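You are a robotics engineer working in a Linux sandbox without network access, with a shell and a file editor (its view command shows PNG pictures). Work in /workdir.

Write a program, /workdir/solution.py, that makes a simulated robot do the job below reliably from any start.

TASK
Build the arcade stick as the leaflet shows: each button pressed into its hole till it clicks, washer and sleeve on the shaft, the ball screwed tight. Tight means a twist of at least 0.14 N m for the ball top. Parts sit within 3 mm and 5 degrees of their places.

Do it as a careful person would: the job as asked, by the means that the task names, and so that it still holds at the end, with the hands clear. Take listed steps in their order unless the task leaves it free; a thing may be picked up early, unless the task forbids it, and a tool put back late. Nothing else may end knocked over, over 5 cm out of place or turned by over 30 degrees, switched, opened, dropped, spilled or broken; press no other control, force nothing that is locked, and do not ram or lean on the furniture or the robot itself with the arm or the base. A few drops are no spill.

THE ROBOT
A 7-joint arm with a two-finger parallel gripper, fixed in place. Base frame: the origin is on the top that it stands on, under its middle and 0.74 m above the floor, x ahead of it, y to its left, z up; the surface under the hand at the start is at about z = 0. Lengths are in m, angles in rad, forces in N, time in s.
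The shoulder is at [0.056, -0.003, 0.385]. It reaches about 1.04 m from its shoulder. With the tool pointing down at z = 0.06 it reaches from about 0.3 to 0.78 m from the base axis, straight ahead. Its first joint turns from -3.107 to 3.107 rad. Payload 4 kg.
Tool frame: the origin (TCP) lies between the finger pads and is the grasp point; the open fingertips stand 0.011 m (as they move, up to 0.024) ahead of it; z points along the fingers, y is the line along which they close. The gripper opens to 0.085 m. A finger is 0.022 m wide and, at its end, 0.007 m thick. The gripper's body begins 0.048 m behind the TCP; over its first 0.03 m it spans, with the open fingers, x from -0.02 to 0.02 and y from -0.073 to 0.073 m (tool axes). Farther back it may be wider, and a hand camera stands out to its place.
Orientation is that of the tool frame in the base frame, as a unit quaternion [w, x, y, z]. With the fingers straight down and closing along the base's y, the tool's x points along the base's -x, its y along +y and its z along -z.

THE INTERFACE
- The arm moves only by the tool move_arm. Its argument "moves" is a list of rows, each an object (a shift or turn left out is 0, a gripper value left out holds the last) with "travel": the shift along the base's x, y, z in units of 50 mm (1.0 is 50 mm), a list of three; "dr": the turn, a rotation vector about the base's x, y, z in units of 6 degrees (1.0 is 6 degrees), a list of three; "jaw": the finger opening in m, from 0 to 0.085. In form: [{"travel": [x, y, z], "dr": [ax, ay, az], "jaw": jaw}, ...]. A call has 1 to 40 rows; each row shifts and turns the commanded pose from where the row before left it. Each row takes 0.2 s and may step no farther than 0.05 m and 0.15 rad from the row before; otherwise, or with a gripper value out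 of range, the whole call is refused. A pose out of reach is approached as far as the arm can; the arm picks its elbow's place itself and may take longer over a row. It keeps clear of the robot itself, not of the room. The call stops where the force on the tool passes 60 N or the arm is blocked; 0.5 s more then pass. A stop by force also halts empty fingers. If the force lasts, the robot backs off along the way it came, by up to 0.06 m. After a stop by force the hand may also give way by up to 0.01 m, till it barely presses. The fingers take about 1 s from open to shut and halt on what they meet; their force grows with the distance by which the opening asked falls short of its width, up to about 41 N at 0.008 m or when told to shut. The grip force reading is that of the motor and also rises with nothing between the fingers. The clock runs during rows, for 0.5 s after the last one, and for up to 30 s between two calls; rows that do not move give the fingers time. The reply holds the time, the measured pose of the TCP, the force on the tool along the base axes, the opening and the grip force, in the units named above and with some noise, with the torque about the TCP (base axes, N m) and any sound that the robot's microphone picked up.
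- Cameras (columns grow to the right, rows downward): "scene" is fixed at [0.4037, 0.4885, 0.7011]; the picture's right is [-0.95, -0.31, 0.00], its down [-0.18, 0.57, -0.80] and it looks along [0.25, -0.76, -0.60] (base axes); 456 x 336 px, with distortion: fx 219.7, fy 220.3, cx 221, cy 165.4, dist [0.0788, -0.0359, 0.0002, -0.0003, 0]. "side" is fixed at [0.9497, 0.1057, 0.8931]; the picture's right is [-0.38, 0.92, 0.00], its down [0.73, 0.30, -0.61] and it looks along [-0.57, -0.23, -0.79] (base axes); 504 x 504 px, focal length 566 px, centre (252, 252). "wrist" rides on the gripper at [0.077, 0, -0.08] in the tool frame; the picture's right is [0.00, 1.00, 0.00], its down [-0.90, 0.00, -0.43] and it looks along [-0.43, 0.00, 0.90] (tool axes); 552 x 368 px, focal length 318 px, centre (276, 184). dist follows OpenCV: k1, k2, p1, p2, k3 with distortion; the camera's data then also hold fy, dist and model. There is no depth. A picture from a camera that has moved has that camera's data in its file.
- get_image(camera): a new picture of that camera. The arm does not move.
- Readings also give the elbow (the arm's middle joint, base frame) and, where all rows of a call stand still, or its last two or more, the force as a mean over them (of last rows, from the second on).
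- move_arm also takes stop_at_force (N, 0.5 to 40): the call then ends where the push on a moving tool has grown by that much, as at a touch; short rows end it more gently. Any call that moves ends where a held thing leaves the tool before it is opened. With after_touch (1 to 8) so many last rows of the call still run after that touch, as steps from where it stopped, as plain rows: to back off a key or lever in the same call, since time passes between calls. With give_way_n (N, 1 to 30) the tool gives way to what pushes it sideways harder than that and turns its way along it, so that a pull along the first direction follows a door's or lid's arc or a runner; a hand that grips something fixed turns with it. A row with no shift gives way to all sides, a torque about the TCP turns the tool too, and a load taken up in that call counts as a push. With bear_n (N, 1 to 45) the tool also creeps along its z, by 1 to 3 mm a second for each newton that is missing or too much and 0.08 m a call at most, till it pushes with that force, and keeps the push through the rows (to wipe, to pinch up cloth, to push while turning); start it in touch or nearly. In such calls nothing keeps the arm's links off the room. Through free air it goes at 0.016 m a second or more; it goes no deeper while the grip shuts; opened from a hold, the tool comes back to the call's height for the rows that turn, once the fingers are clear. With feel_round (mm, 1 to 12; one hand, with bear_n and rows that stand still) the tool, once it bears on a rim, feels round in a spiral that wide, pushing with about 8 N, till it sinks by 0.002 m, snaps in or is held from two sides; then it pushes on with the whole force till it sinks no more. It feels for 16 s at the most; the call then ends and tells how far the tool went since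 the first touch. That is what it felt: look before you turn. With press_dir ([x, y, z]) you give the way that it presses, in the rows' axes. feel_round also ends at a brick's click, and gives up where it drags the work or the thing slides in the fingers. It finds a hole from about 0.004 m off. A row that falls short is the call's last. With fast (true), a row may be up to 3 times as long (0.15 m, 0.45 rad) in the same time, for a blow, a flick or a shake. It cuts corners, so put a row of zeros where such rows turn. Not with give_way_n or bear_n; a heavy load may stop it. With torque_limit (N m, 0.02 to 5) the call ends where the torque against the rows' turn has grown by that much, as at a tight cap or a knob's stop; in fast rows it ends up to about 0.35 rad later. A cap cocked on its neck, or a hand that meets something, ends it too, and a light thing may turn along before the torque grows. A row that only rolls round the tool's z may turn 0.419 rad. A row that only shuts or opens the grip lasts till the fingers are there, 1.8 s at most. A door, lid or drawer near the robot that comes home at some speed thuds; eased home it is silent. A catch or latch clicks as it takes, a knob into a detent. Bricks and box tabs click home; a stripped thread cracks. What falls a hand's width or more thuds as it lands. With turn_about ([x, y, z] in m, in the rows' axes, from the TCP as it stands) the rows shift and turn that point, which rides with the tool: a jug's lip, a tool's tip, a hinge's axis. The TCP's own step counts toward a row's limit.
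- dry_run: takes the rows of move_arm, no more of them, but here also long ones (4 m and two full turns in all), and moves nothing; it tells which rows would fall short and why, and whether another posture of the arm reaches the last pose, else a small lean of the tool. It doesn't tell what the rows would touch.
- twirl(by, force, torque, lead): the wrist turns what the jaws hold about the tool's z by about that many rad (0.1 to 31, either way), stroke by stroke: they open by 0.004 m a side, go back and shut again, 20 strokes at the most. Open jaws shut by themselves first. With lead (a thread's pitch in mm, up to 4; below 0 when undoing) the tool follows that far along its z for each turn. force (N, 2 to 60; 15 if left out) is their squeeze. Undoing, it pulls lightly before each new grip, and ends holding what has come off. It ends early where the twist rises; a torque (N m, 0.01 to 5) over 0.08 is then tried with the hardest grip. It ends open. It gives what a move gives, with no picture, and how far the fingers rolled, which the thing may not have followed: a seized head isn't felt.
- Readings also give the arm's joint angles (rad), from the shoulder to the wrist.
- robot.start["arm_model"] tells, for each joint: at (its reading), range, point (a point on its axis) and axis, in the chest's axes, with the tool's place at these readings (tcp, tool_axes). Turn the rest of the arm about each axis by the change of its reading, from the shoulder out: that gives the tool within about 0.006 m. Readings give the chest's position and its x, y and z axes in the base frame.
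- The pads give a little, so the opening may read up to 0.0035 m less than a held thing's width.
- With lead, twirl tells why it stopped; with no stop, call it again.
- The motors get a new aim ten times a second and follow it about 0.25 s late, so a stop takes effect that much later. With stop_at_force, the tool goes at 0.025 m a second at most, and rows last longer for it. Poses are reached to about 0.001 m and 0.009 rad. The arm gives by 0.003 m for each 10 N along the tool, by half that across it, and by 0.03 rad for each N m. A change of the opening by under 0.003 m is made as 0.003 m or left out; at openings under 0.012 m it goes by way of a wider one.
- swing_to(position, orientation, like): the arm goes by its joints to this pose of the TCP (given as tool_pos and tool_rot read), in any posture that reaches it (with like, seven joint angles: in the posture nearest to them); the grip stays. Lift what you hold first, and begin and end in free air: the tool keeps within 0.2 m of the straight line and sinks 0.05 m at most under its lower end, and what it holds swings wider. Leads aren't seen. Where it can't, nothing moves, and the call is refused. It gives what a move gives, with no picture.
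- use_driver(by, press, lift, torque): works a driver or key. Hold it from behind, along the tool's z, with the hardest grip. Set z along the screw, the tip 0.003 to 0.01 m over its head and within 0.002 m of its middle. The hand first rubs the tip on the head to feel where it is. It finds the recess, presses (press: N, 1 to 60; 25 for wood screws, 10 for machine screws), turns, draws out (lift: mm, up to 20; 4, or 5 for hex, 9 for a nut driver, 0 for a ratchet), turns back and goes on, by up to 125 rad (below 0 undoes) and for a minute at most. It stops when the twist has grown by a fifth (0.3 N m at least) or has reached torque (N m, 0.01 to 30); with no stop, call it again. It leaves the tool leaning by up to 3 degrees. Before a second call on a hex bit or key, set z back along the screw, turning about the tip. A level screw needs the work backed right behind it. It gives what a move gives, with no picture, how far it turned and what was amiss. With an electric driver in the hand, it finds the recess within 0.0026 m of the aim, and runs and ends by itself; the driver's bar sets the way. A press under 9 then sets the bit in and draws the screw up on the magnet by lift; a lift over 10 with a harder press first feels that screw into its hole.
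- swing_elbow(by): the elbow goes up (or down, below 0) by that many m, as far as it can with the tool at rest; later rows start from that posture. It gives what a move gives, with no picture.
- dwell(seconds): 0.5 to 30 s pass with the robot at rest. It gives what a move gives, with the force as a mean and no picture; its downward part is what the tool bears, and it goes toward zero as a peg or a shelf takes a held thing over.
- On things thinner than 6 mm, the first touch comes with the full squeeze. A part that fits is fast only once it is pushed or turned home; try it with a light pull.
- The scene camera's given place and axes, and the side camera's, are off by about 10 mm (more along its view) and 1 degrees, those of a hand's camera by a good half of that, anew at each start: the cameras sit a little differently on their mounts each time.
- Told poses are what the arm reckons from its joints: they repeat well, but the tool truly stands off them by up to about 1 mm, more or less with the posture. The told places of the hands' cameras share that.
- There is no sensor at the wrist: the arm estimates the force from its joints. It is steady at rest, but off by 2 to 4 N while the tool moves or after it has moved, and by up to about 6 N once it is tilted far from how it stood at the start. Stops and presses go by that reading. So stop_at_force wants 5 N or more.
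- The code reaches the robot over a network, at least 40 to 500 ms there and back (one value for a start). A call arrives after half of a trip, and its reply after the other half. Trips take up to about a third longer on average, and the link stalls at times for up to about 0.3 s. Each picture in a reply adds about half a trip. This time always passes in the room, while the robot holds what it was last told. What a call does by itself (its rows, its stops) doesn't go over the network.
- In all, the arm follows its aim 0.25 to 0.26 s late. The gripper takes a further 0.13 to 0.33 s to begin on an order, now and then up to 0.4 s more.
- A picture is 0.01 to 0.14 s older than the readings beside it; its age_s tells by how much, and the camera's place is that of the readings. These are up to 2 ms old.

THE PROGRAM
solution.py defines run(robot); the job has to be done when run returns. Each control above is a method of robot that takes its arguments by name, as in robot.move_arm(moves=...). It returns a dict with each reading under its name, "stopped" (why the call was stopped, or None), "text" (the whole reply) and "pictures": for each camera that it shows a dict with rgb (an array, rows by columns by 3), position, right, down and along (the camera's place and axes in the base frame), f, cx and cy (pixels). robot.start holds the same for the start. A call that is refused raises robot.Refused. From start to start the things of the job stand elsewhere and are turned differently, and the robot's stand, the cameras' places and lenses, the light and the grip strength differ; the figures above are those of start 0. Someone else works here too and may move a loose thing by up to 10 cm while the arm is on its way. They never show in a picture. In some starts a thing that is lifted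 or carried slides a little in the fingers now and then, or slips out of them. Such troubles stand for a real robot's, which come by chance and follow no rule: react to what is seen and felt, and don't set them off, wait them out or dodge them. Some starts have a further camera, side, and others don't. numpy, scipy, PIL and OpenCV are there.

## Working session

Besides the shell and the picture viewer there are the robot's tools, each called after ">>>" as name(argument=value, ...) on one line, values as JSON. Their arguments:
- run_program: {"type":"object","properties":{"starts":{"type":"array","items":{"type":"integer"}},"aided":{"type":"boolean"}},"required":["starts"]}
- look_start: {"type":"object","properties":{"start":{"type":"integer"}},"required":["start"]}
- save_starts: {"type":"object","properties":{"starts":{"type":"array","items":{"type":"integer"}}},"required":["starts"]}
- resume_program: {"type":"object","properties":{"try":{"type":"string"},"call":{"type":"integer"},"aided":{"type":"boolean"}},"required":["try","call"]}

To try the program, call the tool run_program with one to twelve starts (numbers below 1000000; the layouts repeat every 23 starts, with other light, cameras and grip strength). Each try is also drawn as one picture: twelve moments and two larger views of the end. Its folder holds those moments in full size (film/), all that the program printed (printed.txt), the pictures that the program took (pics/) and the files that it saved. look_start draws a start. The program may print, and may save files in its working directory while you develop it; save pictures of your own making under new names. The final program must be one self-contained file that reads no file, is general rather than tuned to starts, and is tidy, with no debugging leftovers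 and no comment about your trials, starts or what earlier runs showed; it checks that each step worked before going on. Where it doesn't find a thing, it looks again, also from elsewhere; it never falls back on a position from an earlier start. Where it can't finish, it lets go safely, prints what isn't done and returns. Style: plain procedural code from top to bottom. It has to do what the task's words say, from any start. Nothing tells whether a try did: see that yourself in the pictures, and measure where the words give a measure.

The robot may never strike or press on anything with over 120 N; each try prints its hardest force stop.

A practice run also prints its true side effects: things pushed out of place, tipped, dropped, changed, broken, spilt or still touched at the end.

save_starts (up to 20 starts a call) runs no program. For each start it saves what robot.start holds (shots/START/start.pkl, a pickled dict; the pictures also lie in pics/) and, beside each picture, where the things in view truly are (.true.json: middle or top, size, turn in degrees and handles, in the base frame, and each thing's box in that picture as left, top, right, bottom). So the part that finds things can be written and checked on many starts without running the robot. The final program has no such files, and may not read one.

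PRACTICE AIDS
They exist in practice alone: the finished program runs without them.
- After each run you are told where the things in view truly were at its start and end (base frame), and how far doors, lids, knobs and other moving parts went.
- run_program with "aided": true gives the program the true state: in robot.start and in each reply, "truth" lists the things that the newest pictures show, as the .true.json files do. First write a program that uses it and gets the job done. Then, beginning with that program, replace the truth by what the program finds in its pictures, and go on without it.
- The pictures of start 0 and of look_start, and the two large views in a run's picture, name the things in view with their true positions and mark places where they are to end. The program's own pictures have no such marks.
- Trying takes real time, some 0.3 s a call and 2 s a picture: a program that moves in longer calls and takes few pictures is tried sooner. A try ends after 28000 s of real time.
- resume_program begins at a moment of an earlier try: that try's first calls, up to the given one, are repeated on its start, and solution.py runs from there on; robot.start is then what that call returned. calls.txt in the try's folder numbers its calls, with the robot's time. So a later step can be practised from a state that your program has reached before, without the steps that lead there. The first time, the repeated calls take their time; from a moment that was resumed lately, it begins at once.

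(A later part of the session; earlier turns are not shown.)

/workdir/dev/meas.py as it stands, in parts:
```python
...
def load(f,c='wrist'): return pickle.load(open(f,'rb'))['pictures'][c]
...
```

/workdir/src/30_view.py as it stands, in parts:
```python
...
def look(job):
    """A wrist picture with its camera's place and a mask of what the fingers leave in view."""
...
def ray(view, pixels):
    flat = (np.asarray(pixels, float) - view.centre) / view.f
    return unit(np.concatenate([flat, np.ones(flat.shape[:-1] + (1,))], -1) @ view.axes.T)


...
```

>>> run_program(starts=[0,1,3,4,7,8,9,12,14,17,20,21], aided=true)

```text
start 0: the program crashed; ended at 29 s after 9 calls; force stops 0; side effects: none; picture: runs/009_start0/film.png
truly, at the start (base frame, m): arcade stick case middle [0.375, -0.205, 0.047], turned 180.0 degrees; dust washer middle [0.599, -0.204, 0.016], turned -71.0 degrees; shaft sleeve middle [0.448, -0.341, 0.012], turned -66.0 degrees; red arcade button middle [0.466, -0.046, 0.014], turned -103.0 degrees; yellow arcade button middle [0.581, -0.05, 0.014], turned 109.0 degrees; green arcade button middle [0.346, -0.049, 0.014], turned -31.0 degrees; blue arcade button middle [0.177, -0.249, 0.014], turned 79.0 degrees; blue arcade button middle [0.139, -0.121, 0.014], turned -40.0 degrees; green arcade button middle [0.747, -0.295, 0.014], turned -176.0 degrees; yellow arcade button middle [0.354, -0.353, 0.014], turned 9.0 degrees; red arcade button middle [0.122, -0.385, 0.014], turned -145.0 degrees; small arcade button middle [0.142, -0.449, 0.014], turned 2.0 degrees; ball top middle [0.658, -0.065, 0.016], turned 111.0 degrees; arcade stick leaflet middle [0.408, -0.5, 0.133], turned -179.0 degrees; black lotion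 pump middle [0.033, -0.265, 0.111], slid to -0.0 (shut 0.0, open 0.006); black lotion top middle [0.033, -0.27, 0.053], turned 90.0 degrees
truly, at the end (base frame, m): arcade stick case middle [0.375, -0.205, 0.047], turned 180.0 degrees; dust washer middle [0.599, -0.204, 0.016], turned -71.0 degrees; shaft sleeve middle [0.448, -0.341, 0.012], turned -66.0 degrees; red arcade button middle [0.466, -0.046, 0.014], turned -103.0 degrees; yellow arcade button middle [0.581, -0.05, 0.014], turned 109.0 degrees; green arcade button middle [0.346, -0.049, 0.014], turned -31.0 degrees; blue arcade button middle [0.177, -0.249, 0.014], turned 79.0 degrees; blue arcade button middle [0.139, -0.121, 0.014], turned -40.0 degrees; green arcade button middle [0.747, -0.295, 0.014], turned -176.0 degrees; yellow arcade button middle [0.354, -0.353, 0.014], turned 9.0 degrees; red arcade button middle [0.122, -0.385, 0.014], turned -145.0 degrees; small arcade button middle [0.142, -0.449, 0.014], turned 2.0 degrees; ball top middle [0.658, -0.065, 0.016], turned 111.0 degrees
truly, parts that move: black lotion pump slides from 0 (shut) to 6 (open) mm: -0 at the start, -0 to -0 on the way, -0 at the end; teal mist button slides from 0 (shut) to 5 (open) mm: -0 at the start, -0 to -0 on the way, -0 at the end; red mist button slides from 0 (shut) to 5 (open) mm: -0 at the start, -0 to -0 on the way, -0 at the end
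1.6 None
Traceback (most recent call last):
  File "solution.py", line 428, in run
    _run(Rec())
    ~~~~^^^^^^^
  File "solution.py", line 377, in run
    middle = on_case(job.case, [0, 0], 0)
  File "solution.py", line 67, in on_case
    flat = xy @ turn(UP * case[2])[:2, :2].T + case[:2]
                          ~~~~^^^
TypeError: 'NoneType' object is not subscriptable

start 1: the program ran to its end; ended at 51 s after 21 calls; force stops 0; side effects: none; picture: runs/009_start1/film.png
truly, at the start (base frame, m): arcade stick case middle [0.541, 0.192, 0.047], turned -133.0 degrees; dust washer middle [0.767, 0.369, 0.016], turned -56.0 degrees; shaft sleeve middle [0.592, 0.401, 0.012], turned 23.0 degrees; red arcade button middle [0.366, 0.08, 0.014], turned -1.0 degrees; yellow arcade button middle [0.671, 0.386, 0.014], turned 40.0 degrees; green arcade button middle [0.546, -0.008, 0.014], turned 135.0 degrees; blue arcade button middle [0.481, -0.05, 0.014], turned -116.0 degrees; blue arcade button middle [0.394, 0.303, 0.014], turned -45.0 degrees; green arcade button middle [0.617, 0.461, 0.014], turned 176.0 degrees; yellow arcade button middle [0.3, 0.245, 0.014], turned -114.0 degrees; red arcade button middle [0.399, -0.03, 0.014], turned 130.0 degrees; small arcade button middle [0.428, 0.039, 0.014], turned -174.0 degrees; ball top middle [0.819, 0.236, 0.016], turned -80.0 degrees; black lotion pump middle [0.352, -0.093, 0.111], slid to -0.0 (shut 0.0, open 0.006); arcade stick leaflet middle [0.749, -0.036, 0.133], turned -135.0 degrees; black lotion top middle [0.356, -0.097, 0.053], turned 135.0 degrees
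truly, at the end (base frame, m): arcade stick case middle [0.541, 0.192, 0.047], turned -133.0 degrees; dust washer middle [0.767, 0.369, 0.016], turned -56.0 degrees; shaft sleeve middle [0.592, 0.401, 0.012], turned 23.0 degrees; red arcade button middle [0.366, 0.08, 0.014], turned -1.0 degrees; yellow arcade button middle [0.671, 0.386, 0.014], turned 40.0 degrees; green arcade button middle [0.546, -0.008, 0.014], turned 135.0 degrees; blue arcade button middle [0.481, -0.05, 0.014], turned -116.0 degrees; blue arcade button middle [0.394, 0.303, 0.014], turned -45.0 degrees; green arcade button middle [0.617, 0.461, 0.014], turned 176.0 degrees; yellow arcade button middle [0.3, 0.245, 0.014], turned -114.0 degrees; red arcade button middle [0.399, -0.03, 0.014], turned 130.0 degrees; small arcade button middle [0.428, 0.039, 0.014], turned -174.0 degrees; ball top middle [0.819, 0.236, 0.016], turned -80.0 degrees; washer rest middle [0.767, 0.369, 0.007], turned -56.0 degrees
truly, parts that move: black lotion pump slides from 0 (shut) to 6 (open) mm: -0 at the start, -0 to -0 on the way, -0 at the end; red mist button slides from 0 (shut) to 5 (open) mm: -0 at the start, -0 to -0 on the way, -0 at the end
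True [ 0.001185   -0.00208755  0.00502256  0.00073598  0.00016257  0.00474216] [ 0.53966175  0.19372863 -2.32850956  0.056     ]

start 3: the program crashed; ended at 34 s after 9 calls; force stops 0; side effects: none; picture: runs/009_start3/film.png
truly, at the start (base frame, m): arcade stick case middle [0.429, -0.269, 0.047], turned -178.0 degrees; dust washer middle [0.651, -0.234, 0.016], turned -82.0 degrees; shaft sleeve middle [0.709, -0.387, 0.012], turned -117.0 degrees; red arcade button middle [0.607, -0.117, 0.014], turned 57.0 degrees; yellow arcade button middle [0.616, -0.004, 0.014], turned 48.0 degrees; green arcade button middle [0.317, -0.03, 0.014], turned -161.0 degrees; blue arcade button middle [0.474, -0.102, 0.014], turned 8.0 degrees; blue arcade button middle [0.222, -0.251, 0.014], turned -149.0 degrees; green arcade button middle [0.737, -0.159, 0.014], turned -39.0 degrees; yellow arcade button middle [0.146, -0.246, 0.014], turned -118.0 degrees; red arcade button middle [0.292, -0.088, 0.014], turned -20.0 degrees; small arcade button middle [0.209, -0.397, 0.014], turned 179.0 degrees; ball top middle [0.623, -0.401, 0.016], turned 163.0 degrees; arcade stick leaflet middle [0.478, -0.55, 0.133], turned 178.0 degrees; washer rest middle [0.651, -0.234, 0.007], turned -82.0 degrees; black lotion pump middle [0.083, -0.315, 0.111], slid to -0.0 (shut 0.0, open 0.006)
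truly, at the end (base frame, m): arcade stick case middle [0.429, -0.269, 0.047], turned -178.0 degrees; dust washer middle [0.651, -0.234, 0.016], turned -82.0 degrees; shaft sleeve middle [0.709, -0.387, 0.012], turned -117.0 degrees; red arcade button middle [0.607, -0.117, 0.014], turned 57.0 degrees; yellow arcade button middle [0.616, -0.004, 0.014], turned 48.0 degrees; green arcade button middle [0.317, -0.03, 0.014], turned -161.0 degrees; blue arcade button middle [0.474, -0.102, 0.014], turned 8.0 degrees; blue arcade button middle [0.222, -0.251, 0.014], turned -149.0 degrees; green arcade button middle [0.737, -0.159, 0.014], turned -39.0 degrees; yellow arcade button middle [0.146, -0.246, 0.014], turned -118.0 degrees; red arcade button middle [0.292, -0.088, 0.014], turned -20.0 degrees; small arcade button middle [0.209, -0.397, 0.014], turned 179.0 degrees; ball top middle [0.623, -0.401, 0.016], turned 163.0 degrees
truly, parts that move: black lotion pump slides from 0 (shut) to 6 (open) mm: -0 at the start, -0 to -0 on the way, -0 at the end; teal mist button slides from 0 (shut) to 5 (open) mm: -0 at the start, -0 to -0 on the way, -0 at the end; red mist button slides from 0 (shut) to 5 (open) mm: -0 at the start, -0 to -0 on the way, -0 at the end; long pump slides from 0 (shut) to 20 (open) mm: -0 at the start, -0 to -0 on the way, -0 at the end
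1.6 None
Traceback (most recent call last):
  File "solution.py", line 428, in run
    _run(Rec())
    ~~~~^^^^^^^
  File "solution.py", line 377, in run
    middle = on_case(job.case, [0, 0], 0)
  File "solution.py", line 67, in on_case
    flat = xy @ turn(UP * case[2])[:2, :2].T + case[:2]
                          ~~~~^^^
TypeError: 'NoneType' object is not subscriptable

start 4: the program ran to its end; ended at 51 s after 21 calls; force stops 0; side effects: none; picture: runs/009_start4/film.png
truly, at the start (base frame, m): arcade stick case middle [0.622, 0.262, 0.047], turned -135.0 degrees; dust washer middle [0.765, 0.467, 0.016], turned -24.0 degrees; shaft sleeve middle [0.555, 0.427, 0.012], turned 29.0 degrees; red arcade button middle [0.456, 0.149, 0.014], turned -126.0 degrees; yellow arcade button middle [0.615, 0.513, 0.014], turned 122.0 degrees; green arcade button middle [0.452, 0.057, 0.014], turned -159.0 degrees; blue arcade button middle [0.65, 0.09, 0.014], turned -71.0 degrees; blue arcade button middle [0.701, 0.131, 0.014], turned 55.0 degrees; green arcade button middle [0.929, 0.432, 0.014], turned -119.0 degrees; yellow arcade button middle [0.399, 0.337, 0.014], turned 138.0 degrees; red arcade button middle [0.511, 0.028, 0.014], turned -161.0 degrees; small arcade button middle [0.598, 0.043, 0.014], turned -180.0 degrees; ball top middle [0.498, 0.401, 0.016], turned 170.0 degrees; black lotion pump middle [0.423, -0.022, 0.111], slid to -0.0 (shut 0.0, open 0.006); black lotion top middle [0.426, -0.026, 0.053], turned 135.0 degrees; red mist button middle [0.393, -0.06, 0.111], slid to -0.0 (shut 0.0, open 0.005)
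truly, at the end (base frame, m): arcade stick case middle [0.622, 0.262, 0.047], turned -135.0 degrees; dust washer middle [0.765, 0.467, 0.016], turned -24.0 degrees; shaft sleeve middle [0.555, 0.427, 0.012], turned 29.0 degrees; red arcade button middle [0.456, 0.149, 0.014], turned -126.0 degrees; yellow arcade button middle [0.615, 0.513, 0.014], turned 122.0 degrees; green arcade button middle [0.452, 0.057, 0.014], turned -159.0 degrees; blue arcade button middle [0.65, 0.09, 0.014], turned -71.0 degrees; blue arcade button middle [0.701, 0.131, 0.014], turned 55.0 degrees; green arcade button middle [0.929, 0.432, 0.014], turned -119.0 degrees; yellow arcade button middle [0.399, 0.337, 0.014], turned 138.0 degrees; red arcade button middle [0.511, 0.028, 0.014], turned -161.0 degrees; small arcade button middle [0.598, 0.043, 0.014], turned -180.0 degrees; ball top middle [0.498, 0.401, 0.016], turned 170.0 degrees; washer rest middle [0.765, 0.467, 0.007], turned -24.0 degrees
truly, parts that move: black lotion pump slides from 0 (shut) to 6 (open) mm: -0 at the start, -0 to -0 on the way, -0 at the end; red mist button slides from 0 (shut) to 5 (open) mm: -0 at the start, -0 to -0 on the way, -0 at the end; teal mist button slides from 0 (shut) to 5 (open) mm: -0 at the start, -0 to -0 on the way, -0 at the end
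True [-0.00634334  0.00448219  0.00714255 -0.00585563 -0.00298847 -0.00234665] [ 0.62105526  0.26128711 -2.35488269  0.056     ]

start 7: the program crashed; ended at 30 s after 9 calls; force stops 0; side effects: none; picture: runs/009_start7/film.png
truly, at the start (base frame, m): arcade stick case middle [0.2, -0.479, 0.047], turned 135.0 degrees; dust washer middle [0.269, -0.727, 0.016], turned -139.0 degrees; shaft sleeve middle [0.036, -0.528, 0.012], turned 5.0 degrees; red arcade button middle [0.338, -0.381, 0.014], turned -155.0 degrees; yellow arcade button middle [0.455, -0.629, 0.014], turned 85.0 degrees; green arcade button middle [0.037, -0.34, 0.014], turned 8.0 degrees; blue arcade button middle [0.13, -0.221, 0.014], turned -99.0 degrees; blue arcade button middle [0.258, -0.295, 0.014], turned 114.0 degrees; green arcade button middle [0.394, -0.751, 0.014], turned 136.0 degrees; yellow arcade button middle [0.194, -0.256, 0.014], turned 56.0 degrees; red arcade button middle [0.064, -0.278, 0.014], turned -104.0 degrees; small arcade button middle [-0.047, -0.465, 0.014], turned -143.0 degrees; ball top middle [0.375, -0.607, 0.016], turned 168.0 degrees
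truly, at the end (base frame, m): arcade stick case middle [0.2, -0.479, 0.047], turned 135.0 degrees; dust washer middle [0.269, -0.727, 0.016], turned -139.0 degrees; shaft sleeve middle [0.036, -0.528, 0.012], turned 5.0 degrees; red arcade button middle [0.338, -0.381, 0.014], turned -155.0 degrees; yellow arcade button middle [0.455, -0.629, 0.014], turned 85.0 degrees; green arcade button middle [0.037, -0.34, 0.014], turned 8.0 degrees; blue arcade button middle [0.13, -0.221, 0.014], turned -99.0 degrees; blue arcade button middle [0.258, -0.295, 0.014], turned 114.0 degrees; green arcade button middle [0.394, -0.751, 0.014], turned 136.0 degrees; yellow arcade button middle [0.194, -0.256, 0.014], turned 56.0 degrees; red arcade button middle [0.064, -0.278, 0.014], turned -104.0 degrees; small arcade button middle [-0.047, -0.465, 0.014], turned -143.0 degrees; ball top middle [0.375, -0.607, 0.016], turned 168.0 degrees
truly, parts that move: black lotion pump slides from 0 (shut) to 6 (open) mm: -0 at the start, -0 to -0 on the way, -0 at the end; red mist button slides from 0 (shut) to 5 (open) mm: -0 at the start, -0 to -0 on the way, -0 at the end; teal mist button slides from 0 (shut) to 5 (open) mm: -0 at the start, -0 to -0 on the way, -0 at the end
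1.6 None
Traceback (most recent call last):
  File "solution.py", line 428, in run
    _run(Rec())
    ~~~~^^^^^^^
  File "solution.py", line 377, in run
    middle = on_case(job.case, [0, 0], 0)
  File "solution.py", line 67, in on_case
    flat = xy @ turn(UP * case[2])[:2, :2].T + case[:2]
                          ~~~~^^^
TypeError: 'NoneType' object is not subscriptable

start 8: the program crashed; ended at 24 s after 9 calls; force stops 0; side effects: none; picture: runs/009_start8/film.png
truly, at the start (base frame, m): arcade stick case middle [0.472, -0.166, 0.047], turned -96.0 degrees; dust washer middle [0.698, -0.311, 0.016], turned -72.0 degrees; shaft sleeve middle [0.781, -0.274, 0.012], turned 112.0 degrees; red arcade button middle [0.316, -0.16, 0.014], turned 24.0 degrees; yellow arcade button middle [0.704, -0.096, 0.014], turned -117.0 degrees; green arcade button middle [0.246, -0.166, 0.014], turned -126.0 degrees; blue arcade button middle [0.273, -0.331, 0.014], turned -119.0 degrees; blue arcade button middle [0.209, -0.302, 0.014], turned 99.0 degrees; green arcade button middle [0.641, -0.212, 0.014], turned 31.0 degrees; yellow arcade button middle [0.227, -0.435, 0.014], turned -7.0 degrees; red arcade button middle [0.416, -0.36, 0.014], turned -155.0 degrees; small arcade button middle [0.313, -0.386, 0.014], turned -9.0 degrees; ball top middle [0.507, -0.394, 0.016], turned 81.0 degrees; black lotion pump middle [0.133, -0.315, 0.111], slid to -0.0 (shut 0.0, open 0.006); red mist button middle [0.085, -0.32, 0.111], slid to -0.0 (shut 0.0, open 0.005); black lotion top middle [0.133, -0.32, 0.053], turned 90.0 degrees
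truly, at the end (base frame, m): arcade stick case middle [0.472, -0.166, 0.047], turned -96.0 degrees; dust washer middle [0.698, -0.311, 0.016], turned -72.0 degrees; shaft sleeve middle [0.781, -0.274, 0.012], turned 112.0 degrees; red arcade button middle [0.316, -0.16, 0.014], turned 24.0 degrees; yellow arcade button middle [0.704, -0.096, 0.014], turned -117.0 degrees; green arcade button middle [0.246, -0.166, 0.014], turned -126.0 degrees; blue arcade button middle [0.273, -0.331, 0.014], turned -119.0 degrees; blue arcade button middle [0.209, -0.302, 0.014], turned 99.0 degrees; green arcade button middle [0.641, -0.212, 0.014], turned 31.0 degrees; yellow arcade button middle [0.227, -0.435, 0.014], turned -7.0 degrees; red arcade button middle [0.416, -0.36, 0.014], turned -155.0 degrees; small arcade button middle [0.313, -0.386, 0.014], turned -9.0 degrees; ball top middle [0.507, -0.394, 0.016], turned 81.0 degrees
truly, parts that move: black lotion pump slides from 0 (shut) to 6 (open) mm: -0 at the start, -0 to -0 on the way, -0 at the end; red mist button slides from 0 (shut) to 5 (open) mm: -0 at the start, -0 to -0 on the way, -0 at the end; teal mist button slides from 0 (shut) to 5 (open) mm: -0 at the start, -0 to -0 on the way, -0 at the end; long pump slides from 0 (shut) to 20 (open) mm: -0 at the start, -0 to -0 on the way, -0 at the end
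1.6 None
Traceback (most recent call last):
  File "solution.py", line 428, in run
    _run(Rec())
    ~~~~^^^^^^^
  File "solution.py", line 377, in run
    middle = on_case(job.case, [0, 0], 0)
  File "solution.py", line 67, in on_case
    flat = xy @ turn(UP * case[2])[:2, :2].T + case[:2]
                          ~~~~^^^
TypeError: 'NoneType' object is not subscriptable

start 9: the program crashed; ended at 25 s after 9 calls; force stops 0; side effects: none; picture: runs/009_start9/film.png
truly, at the start (base frame, m): arcade stick case middle [0.511, -0.267, 0.047], turned -93.0 degrees; dust washer middle [0.748, -0.284, 0.016], turned -99.0 degrees; shaft sleeve middle [0.35, -0.17, 0.012], turned 83.0 degrees; red arcade button middle [0.211, -0.197, 0.014], turned -10.0 degrees; yellow arcade button middle [0.742, -0.102, 0.014], turned -135.0 degrees; green arcade button middle [0.434, -0.031, 0.014], turned 154.0 degrees; blue arcade button middle [0.362, -0.389, 0.014], turned 100.0 degrees; blue arcade button middle [0.243, -0.352, 0.014], turned 145.0 degrees; green arcade button middle [0.796, -0.407, 0.014], turned -141.0 degrees; yellow arcade button middle [0.297, -0.185, 0.014], turned -161.0 degrees; red arcade button middle [0.275, -0.263, 0.014], turned 68.0 degrees; small arcade button middle [0.326, -0.332, 0.014], turned 40.0 degrees; ball top middle [0.73, -0.191, 0.016], turned 153.0 degrees; black lotion pump middle [0.133, -0.315, 0.111], slid to -0.0 (shut 0.0, open 0.006); red mist button middle [0.085, -0.32, 0.111], slid to -0.0 (shut 0.0, open 0.005); black lotion top middle [0.133, -0.32, 0.053], turned 90.0 degrees
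truly, at the end (base frame, m): arcade stick case middle [0.511, -0.267, 0.047], turned -93.0 degrees; dust washer middle [0.748, -0.284, 0.016], turned -99.0 degrees; shaft sleeve middle [0.35, -0.17, 0.012], turned 83.0 degrees; red arcade button middle [0.211, -0.197, 0.014], turned -10.0 degrees; yellow arcade button middle [0.742, -0.102, 0.014], turned -135.0 degrees; green arcade button middle [0.434, -0.031, 0.014], turned 154.0 degrees; blue arcade button middle [0.362, -0.389, 0.014], turned 100.0 degrees; blue arcade button middle [0.243, -0.352, 0.014], turned 145.0 degrees; green arcade button middle [0.796, -0.407, 0.014], turned -141.0 degrees; yellow arcade button middle [0.297, -0.185, 0.014], turned -161.0 degrees; red arcade button middle [0.275, -0.263, 0.014], turned 68.0 degrees; small arcade button middle [0.326, -0.332, 0.014], turned 40.0 degrees; ball top middle [0.73, -0.191, 0.016], turned 153.0 degrees
truly, parts that move: black lotion pump slides from 0 (shut) to 6 (open) mm: -0 at the start, -0 to -0 on the way, -0 at the end; red mist button slides from 0 (shut) to 5 (open) mm: -0 at the start, -0 to -0 on the way, -0 at the end; teal mist button slides from 0 (shut) to 5 (open) mm: -0 at the start, -0 to -0 on the way, -0 at the end; long pump slides from 0 (shut) to 20 (open) mm: -0 at the start, -0 to -0 on the way, -0 at the end
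1.6 None
Traceback (most recent call last):
  File "solution.py", line 428, in run
    _run(Rec())
    ~~~~^^^^^^^
  File "solution.py", line 377, in run
    middle = on_case(job.case, [0, 0], 0)
  File "solution.py", line 67, in on_case
    flat = xy @ turn(UP * case[2])[:2, :2].T + case[:2]
                          ~~~~^^^
TypeError: 'NoneType' object is not subscriptable

start 12: the program crashed; ended at 19 s after 8 calls; force stops 0; side effects: none; picture: runs/009_start12/film.png
truly, at the start (base frame, m): arcade stick case middle [0.446, -0.249, 0.047], turned 179.0 degrees; dust washer middle [0.637, -0.297, 0.016], turned -88.0 degrees; shaft sleeve middle [0.575, -0.099, 0.012], turned -20.0 degrees; red arcade button middle [0.398, -0.089, 0.014], turned 27.0 degrees; yellow arcade button middle [0.709, -0.297, 0.014], turned -123.0 degrees; green arcade button middle [0.165, -0.017, 0.014], turned 177.0 degrees; blue arcade button middle [0.335, -0.085, 0.014], turned 178.0 degrees; blue arcade button middle [0.154, -0.093, 0.014], turned -52.0 degrees; green arcade button middle [0.39, -0.397, 0.014], turned 148.0 degrees; yellow arcade button middle [0.171, -0.384, 0.014], turned 178.0 degrees; red arcade button middle [0.188, -0.178, 0.014], turned 158.0 degrees; small arcade button middle [0.249, -0.224, 0.014], turned -126.0 degrees; ball top middle [0.699, -0.179, 0.016], turned -99.0 degrees; arcade stick leaflet middle [0.425, -0.539, 0.133], turned 180.0 degrees; washer rest middle [0.637, -0.297, 0.007], turned -88.0 degrees; black lotion pump middle [0.083, -0.315, 0.111], slid to -0.0 (shut 0.0, open 0.006)
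truly, at the end (base frame, m): arcade stick case middle [0.446, -0.249, 0.047], turned 179.0 degrees; dust washer middle [0.637, -0.297, 0.016], turned -88.0 degrees; shaft sleeve middle [0.575, -0.099, 0.012], turned -20.0 degrees; red arcade button middle [0.398, -0.089, 0.014], turned 27.0 degrees; yellow arcade button middle [0.709, -0.297, 0.014], turned -123.0 degrees; green arcade button middle [0.165, -0.017, 0.014], turned 177.0 degrees; blue arcade button middle [0.335, -0.085, 0.014], turned 178.0 degrees; blue arcade button middle [0.154, -0.093, 0.014], turned -52.0 degrees; green arcade button middle [0.39, -0.397, 0.014], turned 148.0 degrees; yellow arcade button middle [0.171, -0.384, 0.014], turned 178.0 degrees; red arcade button middle [0.188, -0.178, 0.014], turned 158.0 degrees; small arcade button middle [0.249, -0.224, 0.014], turned -126.0 degrees; ball top middle [0.699, -0.179, 0.016], turned -99.0 degrees; teal mist button middle [-0.013, -0.32, 0.111], slid to -0.0 (shut 0.0, open 0.005); long pump middle [-0.328, -0.343, 0.2], slid to -0.0 (shut 0.0, open 0.02); red mist button middle [0.035, -0.32, 0.111], slid to -0.0 (shut 0.0, open 0.005)
truly, parts that move: black lotion pump slides from 0 (shut) to 6 (open) mm: -0 at the start, -0 to -0 on the way, -0 at the end; teal mist button slides from 0 (shut) to 5 (open) mm: -0 at the start, -0 to -0 on the way, -0 at the end; long pump slides from 0 (shut) to 20 (open) mm: -0 at the start, -0 to -0 on the way, -0 at the end; red mist button slides from 0 (shut) to 5 (open) mm: -0 at the start, -0 to -0 on the way, -0 at the end
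-1.6 None
Traceback (most recent call last):
  File "solution.py", line 428, in run
    _run(Rec())
    ~~~~^^^^^^^
  File "solution.py", line 377, in run
    middle = on_case(job.case, [0, 0], 0)
  File "solution.py", line 67, in on_case
    flat = xy @ turn(UP * case[2])[:2, :2].T + case[:2]
                          ~~~~^^^
TypeError: 'NoneType' object is not subscriptable

start 14: the program ran to its end; ended at 58 s after 23 calls; force stops 0; side effects: none; picture: runs/009_start14/film.png
truly, at the start (base frame, m): arcade stick case middle [0.381, -0.001, 0.047], turned -50.0 degrees; dust washer middle [0.178, 0.12, 0.016], turned 72.0 degrees; shaft sleeve middle [0.526, 0.06, 0.012], turned -22.0 degrees; red arcade button middle [0.532, -0.227, 0.014], turned 145.0 degrees; yellow arcade button middle [0.263, 0.161, 0.014], turned -167.0 degrees; green arcade button middle [0.301, -0.268, 0.014], turned 151.0 degrees; blue arcade button middle [0.592, -0.061, 0.014], turned -133.0 degrees; blue arcade button middle [0.359, -0.204, 0.014], turned -107.0 degrees; green arcade button middle [0.175, -0.06, 0.014], turned 2.0 degrees; yellow arcade button middle [0.545, -0.154, 0.014], turned 170.0 degrees; red arcade button middle [0.235, -0.136, 0.014], turned -46.0 degrees; small arcade button middle [0.605, -0.182, 0.014], turned 54.0 degrees; ball top middle [0.211, 0.249, 0.016], turned 18.0 degrees; black lotion pump middle [0.659, -0.214, 0.111], slid to -0.0 (shut 0.0, open 0.006); red mist button middle [0.696, -0.244, 0.111], slid to -0.0 (shut 0.0, open 0.005); black lotion top middle [0.662, -0.21, 0.053], turned -135.0 degrees
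truly, at the end (base frame, m): arcade stick case middle [0.381, -0.001, 0.047], turned -50.0 degrees; dust washer middle [0.178, 0.12, 0.016], turned 72.0 degrees; shaft sleeve middle [0.526, 0.06, 0.012], turned -22.0 degrees; red arcade button middle [0.532, -0.227, 0.014], turned 145.0 degrees; yellow arcade button middle [0.263, 0.161, 0.014], turned -167.0 degrees; green arcade button middle [0.301, -0.268, 0.014], turned 151.0 degrees; blue arcade button middle [0.592, -0.061, 0.014], turned -133.0 degrees; blue arcade button middle [0.359, -0.204, 0.014], turned -107.0 degrees; green arcade button middle [0.175, -0.06, 0.014], turned 2.0 degrees; yellow arcade button middle [0.545, -0.154, 0.014], turned 170.0 degrees; red arcade button middle [0.235, -0.136, 0.014], turned -46.0 degrees; small arcade button middle [0.605, -0.182, 0.014], turned 54.0 degrees; ball top middle [0.211, 0.249, 0.016], turned 18.0 degrees; arcade stick leaflet middle [0.587, 0.191, 0.133], turned -44.0 degrees; black lotion pump middle [0.659, -0.214, 0.111], slid to -0.0 (shut 0.0, open 0.006)
truly, parts that move: black lotion pump slides from 0 (shut) to 6 (open) mm: -0 at the start, -0 to -0 on the way, -0 at the end; red mist button slides from 0 (shut) to 5 (open) mm: -0 at the start, -0 to -0 on the way, -0 at the end
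True [-0.00279537  0.00233314  0.01384602 -0.00382779 -0.0037593  -0.00038858] [ 3.80261688e-01 -1.72212437e-04 -8.64347210e-01  5.60000000e-02]

start 17: the program crashed; ended at 16 s after 9 calls; force stops 0; side effects: none; picture: runs/009_start17/film.png
truly, at the start (base frame, m): arcade stick case middle [0.416, -0.224, 0.047], turned 179.0 degrees; dust washer middle [0.642, -0.264, 0.016], turned -89.0 degrees; shaft sleeve middle [0.583, -0.041, 0.012], turned 48.0 degrees; red arcade button middle [0.401, -0.032, 0.014], turned -34.0 degrees; yellow arcade button middle [0.643, -0.347, 0.014], turned 84.0 degrees; green arcade button middle [0.315, -0.358, 0.014], turned -90.0 degrees; blue arcade button middle [0.202, -0.26, 0.014], turned 41.0 degrees; blue arcade button middle [0.197, -0.199, 0.014], turned 111.0 degrees; green arcade button middle [0.743, -0.256, 0.014], turned 102.0 degrees; yellow arcade button middle [0.328, 0.023, 0.014], turned 134.0 degrees; red arcade button middle [0.29, -0.063, 0.014], turned 143.0 degrees; small arcade button middle [0.164, -0.423, 0.014], turned -1.0 degrees; ball top middle [0.715, -0.125, 0.016], turned -36.0 degrees
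truly, at the end (base frame, m): arcade stick case middle [0.416, -0.224, 0.047], turned 179.0 degrees; dust washer middle [0.642, -0.264, 0.016], turned -89.0 degrees; shaft sleeve middle [0.583, -0.041, 0.012], turned 48.0 degrees; red arcade button middle [0.401, -0.032, 0.014], turned -34.0 degrees; yellow arcade button middle [0.643, -0.347, 0.014], turned 84.0 degrees; green arcade button middle [0.315, -0.358, 0.014], turned -90.0 degrees; blue arcade button middle [0.202, -0.26, 0.014], turned 41.0 degrees; blue arcade button middle [0.197, -0.199, 0.014], turned 111.0 degrees; green arcade button middle [0.743, -0.256, 0.014], turned 102.0 degrees; yellow arcade button middle [0.328, 0.023, 0.014], turned 134.0 degrees; red arcade button middle [0.29, -0.063, 0.014], turned 143.0 degrees; small arcade button middle [0.164, -0.423, 0.014], turned -1.0 degrees; ball top middle [0.715, -0.125, 0.016], turned -36.0 degrees
1.6 None
Traceback (most recent call last):
  File "solution.py", line 428, in run
    _run(Rec())
    ~~~~^^^^^^^
  File "solution.py", line 377, in run
    middle = on_case(job.case, [0, 0], 0)
  File "solution.py", line 67, in on_case
    flat = xy @ turn(UP * case[2])[:2, :2].T + case[:2]
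                          ~~~~^^^
TypeError: 'NoneType' object is not subscriptable

start 20: the program ran to its end; ended at 53 s after 21 calls; force stops 0; side effects: none; picture: runs/009_start20/film.png
truly, at the start (base frame, m): arcade stick case middle [0.477, 0.232, 0.047], turned -41.0 degrees; dust washer middle [0.698, 0.312, 0.016], turned -48.0 degrees; shaft sleeve middle [0.631, 0.41, 0.012], turned 37.0 degrees; red arcade button middle [0.362, 0.021, 0.014], turned -66.0 degrees; yellow arcade button middle [0.79, 0.212, 0.014], turned -73.0 degrees; green arcade button middle [0.35, 0.112, 0.014], turned 76.0 degrees; blue arcade button middle [0.431, 0.006, 0.014], turned -153.0 degrees; blue arcade button middle [0.243, 0.27, 0.014], turned -115.0 degrees; green arcade button middle [0.567, 0.015, 0.014], turned -40.0 degrees; yellow arcade button middle [0.662, 0.146, 0.014], turned -94.0 degrees; red arcade button middle [0.54, -0.087, 0.014], turned -108.0 degrees; small arcade button middle [0.511, -0.028, 0.014], turned -117.0 degrees; ball top middle [0.74, 0.413, 0.016], turned 142.0 degrees
truly, at the end (base frame, m): arcade stick case middle [0.477, 0.232, 0.047], turned -41.0 degrees; dust washer middle [0.698, 0.312, 0.016], turned -48.0 degrees; shaft sleeve middle [0.631, 0.41, 0.012], turned 37.0 degrees; red arcade button middle [0.362, 0.021, 0.014], turned -66.0 degrees; yellow arcade button middle [0.79, 0.212, 0.014], turned -73.0 degrees; green arcade button middle [0.35, 0.112, 0.014], turned 76.0 degrees; blue arcade button middle [0.431, 0.006, 0.014], turned -153.0 degrees; blue arcade button middle [0.243, 0.27, 0.014], turned -115.0 degrees; green arcade button middle [0.567, 0.015, 0.014], turned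 -40.0 degrees; yellow arcade button middle [0.662, 0.146, 0.014], turned -94.0 degrees; red arcade button middle [0.54, -0.087, 0.014], turned -108.0 degrees; small arcade button middle [0.511, -0.028, 0.014], turned -117.0 degrees; ball top middle [0.74, 0.413, 0.016], turned 142.0 degrees; washer rest middle [0.698, 0.312, 0.007], turned -48.0 degrees
truly, parts that move: black lotion pump slides from 0 (shut) to 6 (open) mm: -0 at the start, -0 to -0 on the way, -0 at the end; red mist button slides from 0 (shut) to 5 (open) mm: -0 at the start, -0 to -0 on the way, -0 at the end
True [ 0.00318591 -0.00012485 -0.00100123 -0.00598676 -0.01051695  0.00410648] [ 0.47683994  0.2313482  -0.71320166  0.056     ]

start 21: the program crashed; ended at 31 s after 9 calls; force stops 0; side effects: none; picture: runs/009_start21/film.png
truly, at the start (base frame, m): arcade stick case middle [0.535, -0.249, 0.047], turned -179.0 degrees; dust washer middle [0.738, -0.353, 0.016], turned -94.0 degrees; shaft sleeve middle [0.85, -0.332, 0.012], turned -2.0 degrees; red arcade button middle [0.333, -0.246, 0.014], turned -56.0 degrees; yellow arcade button middle [0.832, -0.22, 0.014], turned 66.0 degrees; green arcade button middle [0.65, -0.391, 0.014], turned -137.0 degrees; blue arcade button middle [0.246, -0.278, 0.014], turned 95.0 degrees; blue arcade button middle [0.376, -0.015, 0.014], turned 160.0 degrees; green arcade button middle [0.718, -0.08, 0.014], turned 5.0 degrees; yellow arcade button middle [0.334, -0.377, 0.014], turned -135.0 degrees; red arcade button middle [0.349, -0.105, 0.014], turned -128.0 degrees; small arcade button middle [0.39, -0.455, 0.014], turned -38.0 degrees; ball top middle [0.664, -0.094, 0.016], turned -175.0 degrees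; black lotion pump middle [0.183, -0.315, 0.111], slid to -0.0 (shut 0.0, open 0.006); black lotion top middle [0.183, -0.32, 0.053], turned 90.0 degrees; red mist button middle [0.135, -0.32, 0.111], slid to -0.0 (shut 0.0, open 0.005)
truly, at the end (base frame, m): arcade stick case middle [0.535, -0.249, 0.047], turned -179.0 degrees; dust washer middle [0.738, -0.353, 0.016], turned -94.0 degrees; shaft sleeve middle [0.85, -0.332, 0.012], turned -2.0 degrees; red arcade button middle [0.333, -0.246, 0.014], turned -56.0 degrees; yellow arcade button middle [0.832, -0.22, 0.014], turned 66.0 degrees; green arcade button middle [0.65, -0.391, 0.014], turned -137.0 degrees; blue arcade button middle [0.246, -0.278, 0.014], turned 95.0 degrees; blue arcade button middle [0.376, -0.015, 0.014], turned 160.0 degrees; green arcade button middle [0.718, -0.08, 0.014], turned 5.0 degrees; yellow arcade button middle [0.334, -0.377, 0.014], turned -135.0 degrees; red arcade button middle [0.349, -0.105, 0.014], turned -128.0 degrees; small arcade button middle [0.39, -0.455, 0.014], turned -38.0 degrees; ball top middle [0.664, -0.094, 0.016], turned -175.0 degrees
truly, parts that move: black lotion pump slides from 0 (shut) to 6 (open) mm: -0 at the start, -0 to -0 on the way, -0 at the end; red mist button slides from 0 (shut) to 5 (open) mm: -0 at the start, -0 to -0 on the way, -0 at the end; teal mist button slides from 0 (shut) to 5 (open) mm: -0 at the start, -0 to -0 on the way, -0 at the end; long pump slides from 0 (shut) to 20 (open) mm: -0 at the start, -0 to -0 on the way, -0 at the end
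1.6 None
Traceback (most recent call last):
  File "solution.py", line 428, in run
    _run(Rec())
    ~~~~^^^^^^^
  File "solution.py", line 377, in run
    middle = on_case(job.case, [0, 0], 0)
  File "solution.py", line 67, in on_case
    flat = xy @ turn(UP * case[2])[:2, :2].T + case[:2]
                          ~~~~^^^
TypeError: 'NoneType' object is not subscriptable
```

```bash
cd /workdir && cat > dev/tools.py <<'EOF'
import sys,json,time,glob,pickle,os
sys.path.insert(0,'/workdir')
exec(''.join(open(f).read() for f in sorted(glob.glob('/workdir/src/*.py'))))
np.set_printoptions(precision=4,suppress=True,linewidth=160)
def loadlog(run):
    log=pickle.load(open(f'/workdir/runs/{run}/log.pkl','rb'))
    for _,_,r,_ in log:
        for p in r.get('pictures',{}).values(): p['rgb']=cv2.imdecode(p['rgb'],1)
    return log
def views(log,mount=np.zeros(6)):
    out=[]
    for i,(n,kw,r,who) in enumerate(log):
        if 'tool_pos' in r: reading=r
        if n=='get_image':
            job=SimpleNamespace(robot=SimpleNamespace(get_image=lambda camera:r),mount=mount,filled=set(),reading=reading,gain=np.ones(3))
            v=look(job); v.i=i; v.job=job; v.truth=r.get('truth'); v.raw=r['pictures']['wrist']['rgb']; v.who=who; out.append(v)
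    return out
def tile(ims,cols,name='a',k=1):
    ims=[np.uint8(np.clip(i,0,255)) for i in ims]
    ims=[cv2.resize(i if i.ndim==3 else np.dstack([i]*3),None,fx=k,fy=k,interpolation=cv2.INTER_AREA if k<1 else cv2.INTER_CUBIC) for i in ims]
    while len(ims)%cols: ims.append(ims[0]*0)
    cv2.imwrite(f'/workdir/view/{name}.png',np.vstack([np.hstack(ims[i:i+cols]) for i in range(0,len(ims),cols)])[:,:,::-1])
EOF
cd dev; python3 - <<'EOF'
from tools import *
ims=[]
for s in (0,17):
    L=loadlog(f'009_start{s}'); V=views(L); ims+=[v.raw for v in V[:3]]
    for n,kw,r,w in L: print(n,r.get('tool_pos'),r.get('joint angles'),r.get('refused'),r.get('stopped')) if n not in('get_image','print') else 0
tile(ims,3,k=.7)
EOF
```

```text
start [0.3602, -0.4198, 0.3043] [-0.908, 0.571, 0.073, 1.41, -0.042, 1.162, -2.155] None None
move_arm [0.2812, -0.3086, 0.4347] [-0.869, 0.164, 0.099, 1.585, -0.016, 1.391, -2.171] None None
swing_to None None it found no way there; nothing moved None
swing_to None None it found no way there; nothing moved None
swing_to [0.4206, 0.1218, 0.4548] [0.316, -0.281, -0.005, 2.166, -0.002, 0.562, 0.005] None None
swing_to [-0.0978, -0.3456, 0.4547] [-1.93, -0.286, 0.052, 2.169, 0.044, 0.56, -0.045] None None
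swing_to [0.2237, 0.3426, 0.4546] [1.14, -0.288, 0.017, 2.176, -0.002, 0.55, 0.007] None None
start [0.4505, 0.0914, 0.3716] [-0.368, 0.363, -0.819, 1.653, 0.278, 1.246, 2.634] None None
move_arm [0.43, 0.0872, 0.4354] [-0.433, 0.257, -0.852, 1.56, 0.195, 1.408, 2.707] None None
swing_to [0.4379, 0.0437, 0.4547] [0.113, -0.284, 0.009, 2.169, -0.012, 0.557, 0.019] None None
swing_to None None it found no way there; nothing moved None
swing_to [0.2912, 0.3012, 0.4553] [0.894, -0.286, -0.014, 2.169, -0.01, 0.557, 0.016] None None
swing_to None None it found no way there; nothing moved None
swing_to [0.0051, 0.3757, 0.4549] [1.641, -0.284, -0.056, 2.168, -0.035, 0.56, 0.037] None None
```

View /workdir/view/a.png

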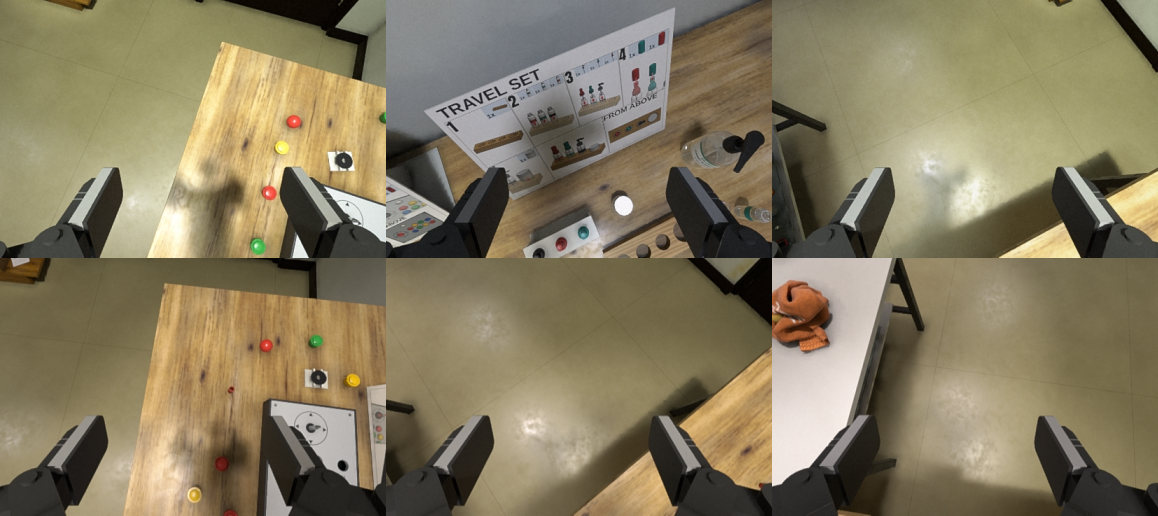

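```bash
cd /workdir/dev; python3 - <<'EOF'
from tools import *
def sv(s,c='side'):
    p=pickle.load(open(f'../shots/{s}/start.pkl','rb'))['pictures'][c]
    return SimpleNamespace(eye=p['position'],axes=np.array([p['right'],p['down'],p['along']]).T,f=p['f'],centre=np.array([p['cx'],p['cy']]),rgb=p['rgb'])
def tri(obs):
    A=np.zeros((3,3));b=np.zeros(3)
    for s,uv in obs:
        v=sv(s);d=ray(v,np.array(uv)*504/500);P=np.eye(3)-np.outer(d,d);A+=P;b+=P@v.eye
    return np.linalg.solve(A,b)
print('plate front right top',tri([(0,(302,155)),(3,(388,181)),(5,(367,185)),(1,(321,135)),(9,(364,175)),(19,(356,145)),(21,(369,71)),(7,(334,167))]))
print('plate front right bottom',tri([(0,(302,169)),(3,(387,198)),(5,(367,200)),(1,(322,148)),(9,(364,192)),(19,(355,165))]))
print('pole',tri([(0,(466,133)),(1,(448,182)),(4,(448,168)),(7,(450,158)),(13,(423,112)),(17,(440,191)),(22,(470,134))]))
print('plate front left top',tri([(1,(392,207)),(4,(393,194)),(17,(443,214)),(18,(469,205))]))
ims=[]
for s in (4,14):
    L=loadlog(f'009_start{s}'); V=views(L); ims+=[v.raw for v in V[-8:]]
    for n,kw,r,w in L: print(r['said'][:150]) if n=='print' else print(r) if 'refused' in r else 0
tile(ims,4,k=.8)
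EOF
```

```text
plate front right top [ 0.0906 -0.1387  0.1046]
plate front right bottom [ 0.1051 -0.1259  0.0533]
pole [-0.0566  0.1853  0.1107]
plate front left top [0.115  0.2205 0.1037]
0 [ 0.62863649  0.25484107 -2.35712338  0.06314369]
[ 0.61466083  0.2520034  -2.35666141  0.06030975]
[ 0.63155897  0.25818719 -2.35507825  0.05913807]
[ 0.62064256  0.27236405 -2.3572033   0.05991624]
0 0.561600381482306 None [0.784, 0.456, -0.003, 1.471, -0.002, 0.653, 0.002]
1 0.4984803844089475 [ 0.63172755  0.25893602 -2.36007546  0.06381264] [0.696, -0.066, 0.002, 2.1, -0.012, 0.606, 0.017]
2 0.4983851668544207 [ 0.62961021  0.25497822 -2.35580765  0.0631095 ] [0.187, -0.066, 0.054, 2.101, -0.009, 0.606, 0.014]
3 0.5615227632638303 None [0.058, 0.456, 0.012, 1.471, -0.016, 0.653, 0.017]
4 0.5956452927899076 None [0.274, 0.911, -0.012, 0.649, 0.017, 0.986, -0.009]
5 0.5956712603750747 None [0.562, 0.911, -0.003, 0.646, 0.003, 0.99, -0.002]
True [-0.00634334  0.00448219  0.00714255 -0.00585563 -0.00298847 -0.00234665] [ 0.62105526  0.26128711 -2.35488269  0.056     ]
0 [ 0.37889016 -0.00401828 -0.86279702  0.06662094]
[ 0.37375696 -0.00741731 -0.86319185  0.06776524]
[ 0.38921293 -0.00395221 -0.86373661  0.0677673 ]
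[ 0.38096237  0.00950624 -0.8637325   0.06692243]
0 0.5760869010381626 None [0.607, -0.157, -0.012, 2.222, -0.023, 0.506, 0.031]
1 0.317905800962917 [ 3.88265598e-01 -1.60069291e-04 -8.64019554e-01  6.80155851e-02] [0.796, -0.447, -0.01, 2.243, -0.002, 1.026, 0.007]
{'refused': 'it found no way there; nothing moved'}
{'refused': 'it found no way there; nothing moved'}
{'refused': 'it found no way there; nothing moved'}
{'refused': 'it found no way there; nothing moved'}
3 0.37603821753395034 None [-0.632, -0.115, 0.031, 2.072, -0.003, 0.81, 0.009]
4 0.597256254330584 None [-0.257, 0.176, -0.021, 1.897, 0.016, 0.475, -0.016]
5 0.5972724344394765 None [0.154, 0.176, -0.065, 1.904, 0.03, 0.464, -0.023]
True [-0.00279537  0.00233314  0.01384602 -0.00382779 -0.0037593  -0.00038858] [ 3.80261688e-01 -1.72212437e-04 -8.64347210e-01  5.60000000e-02]
```

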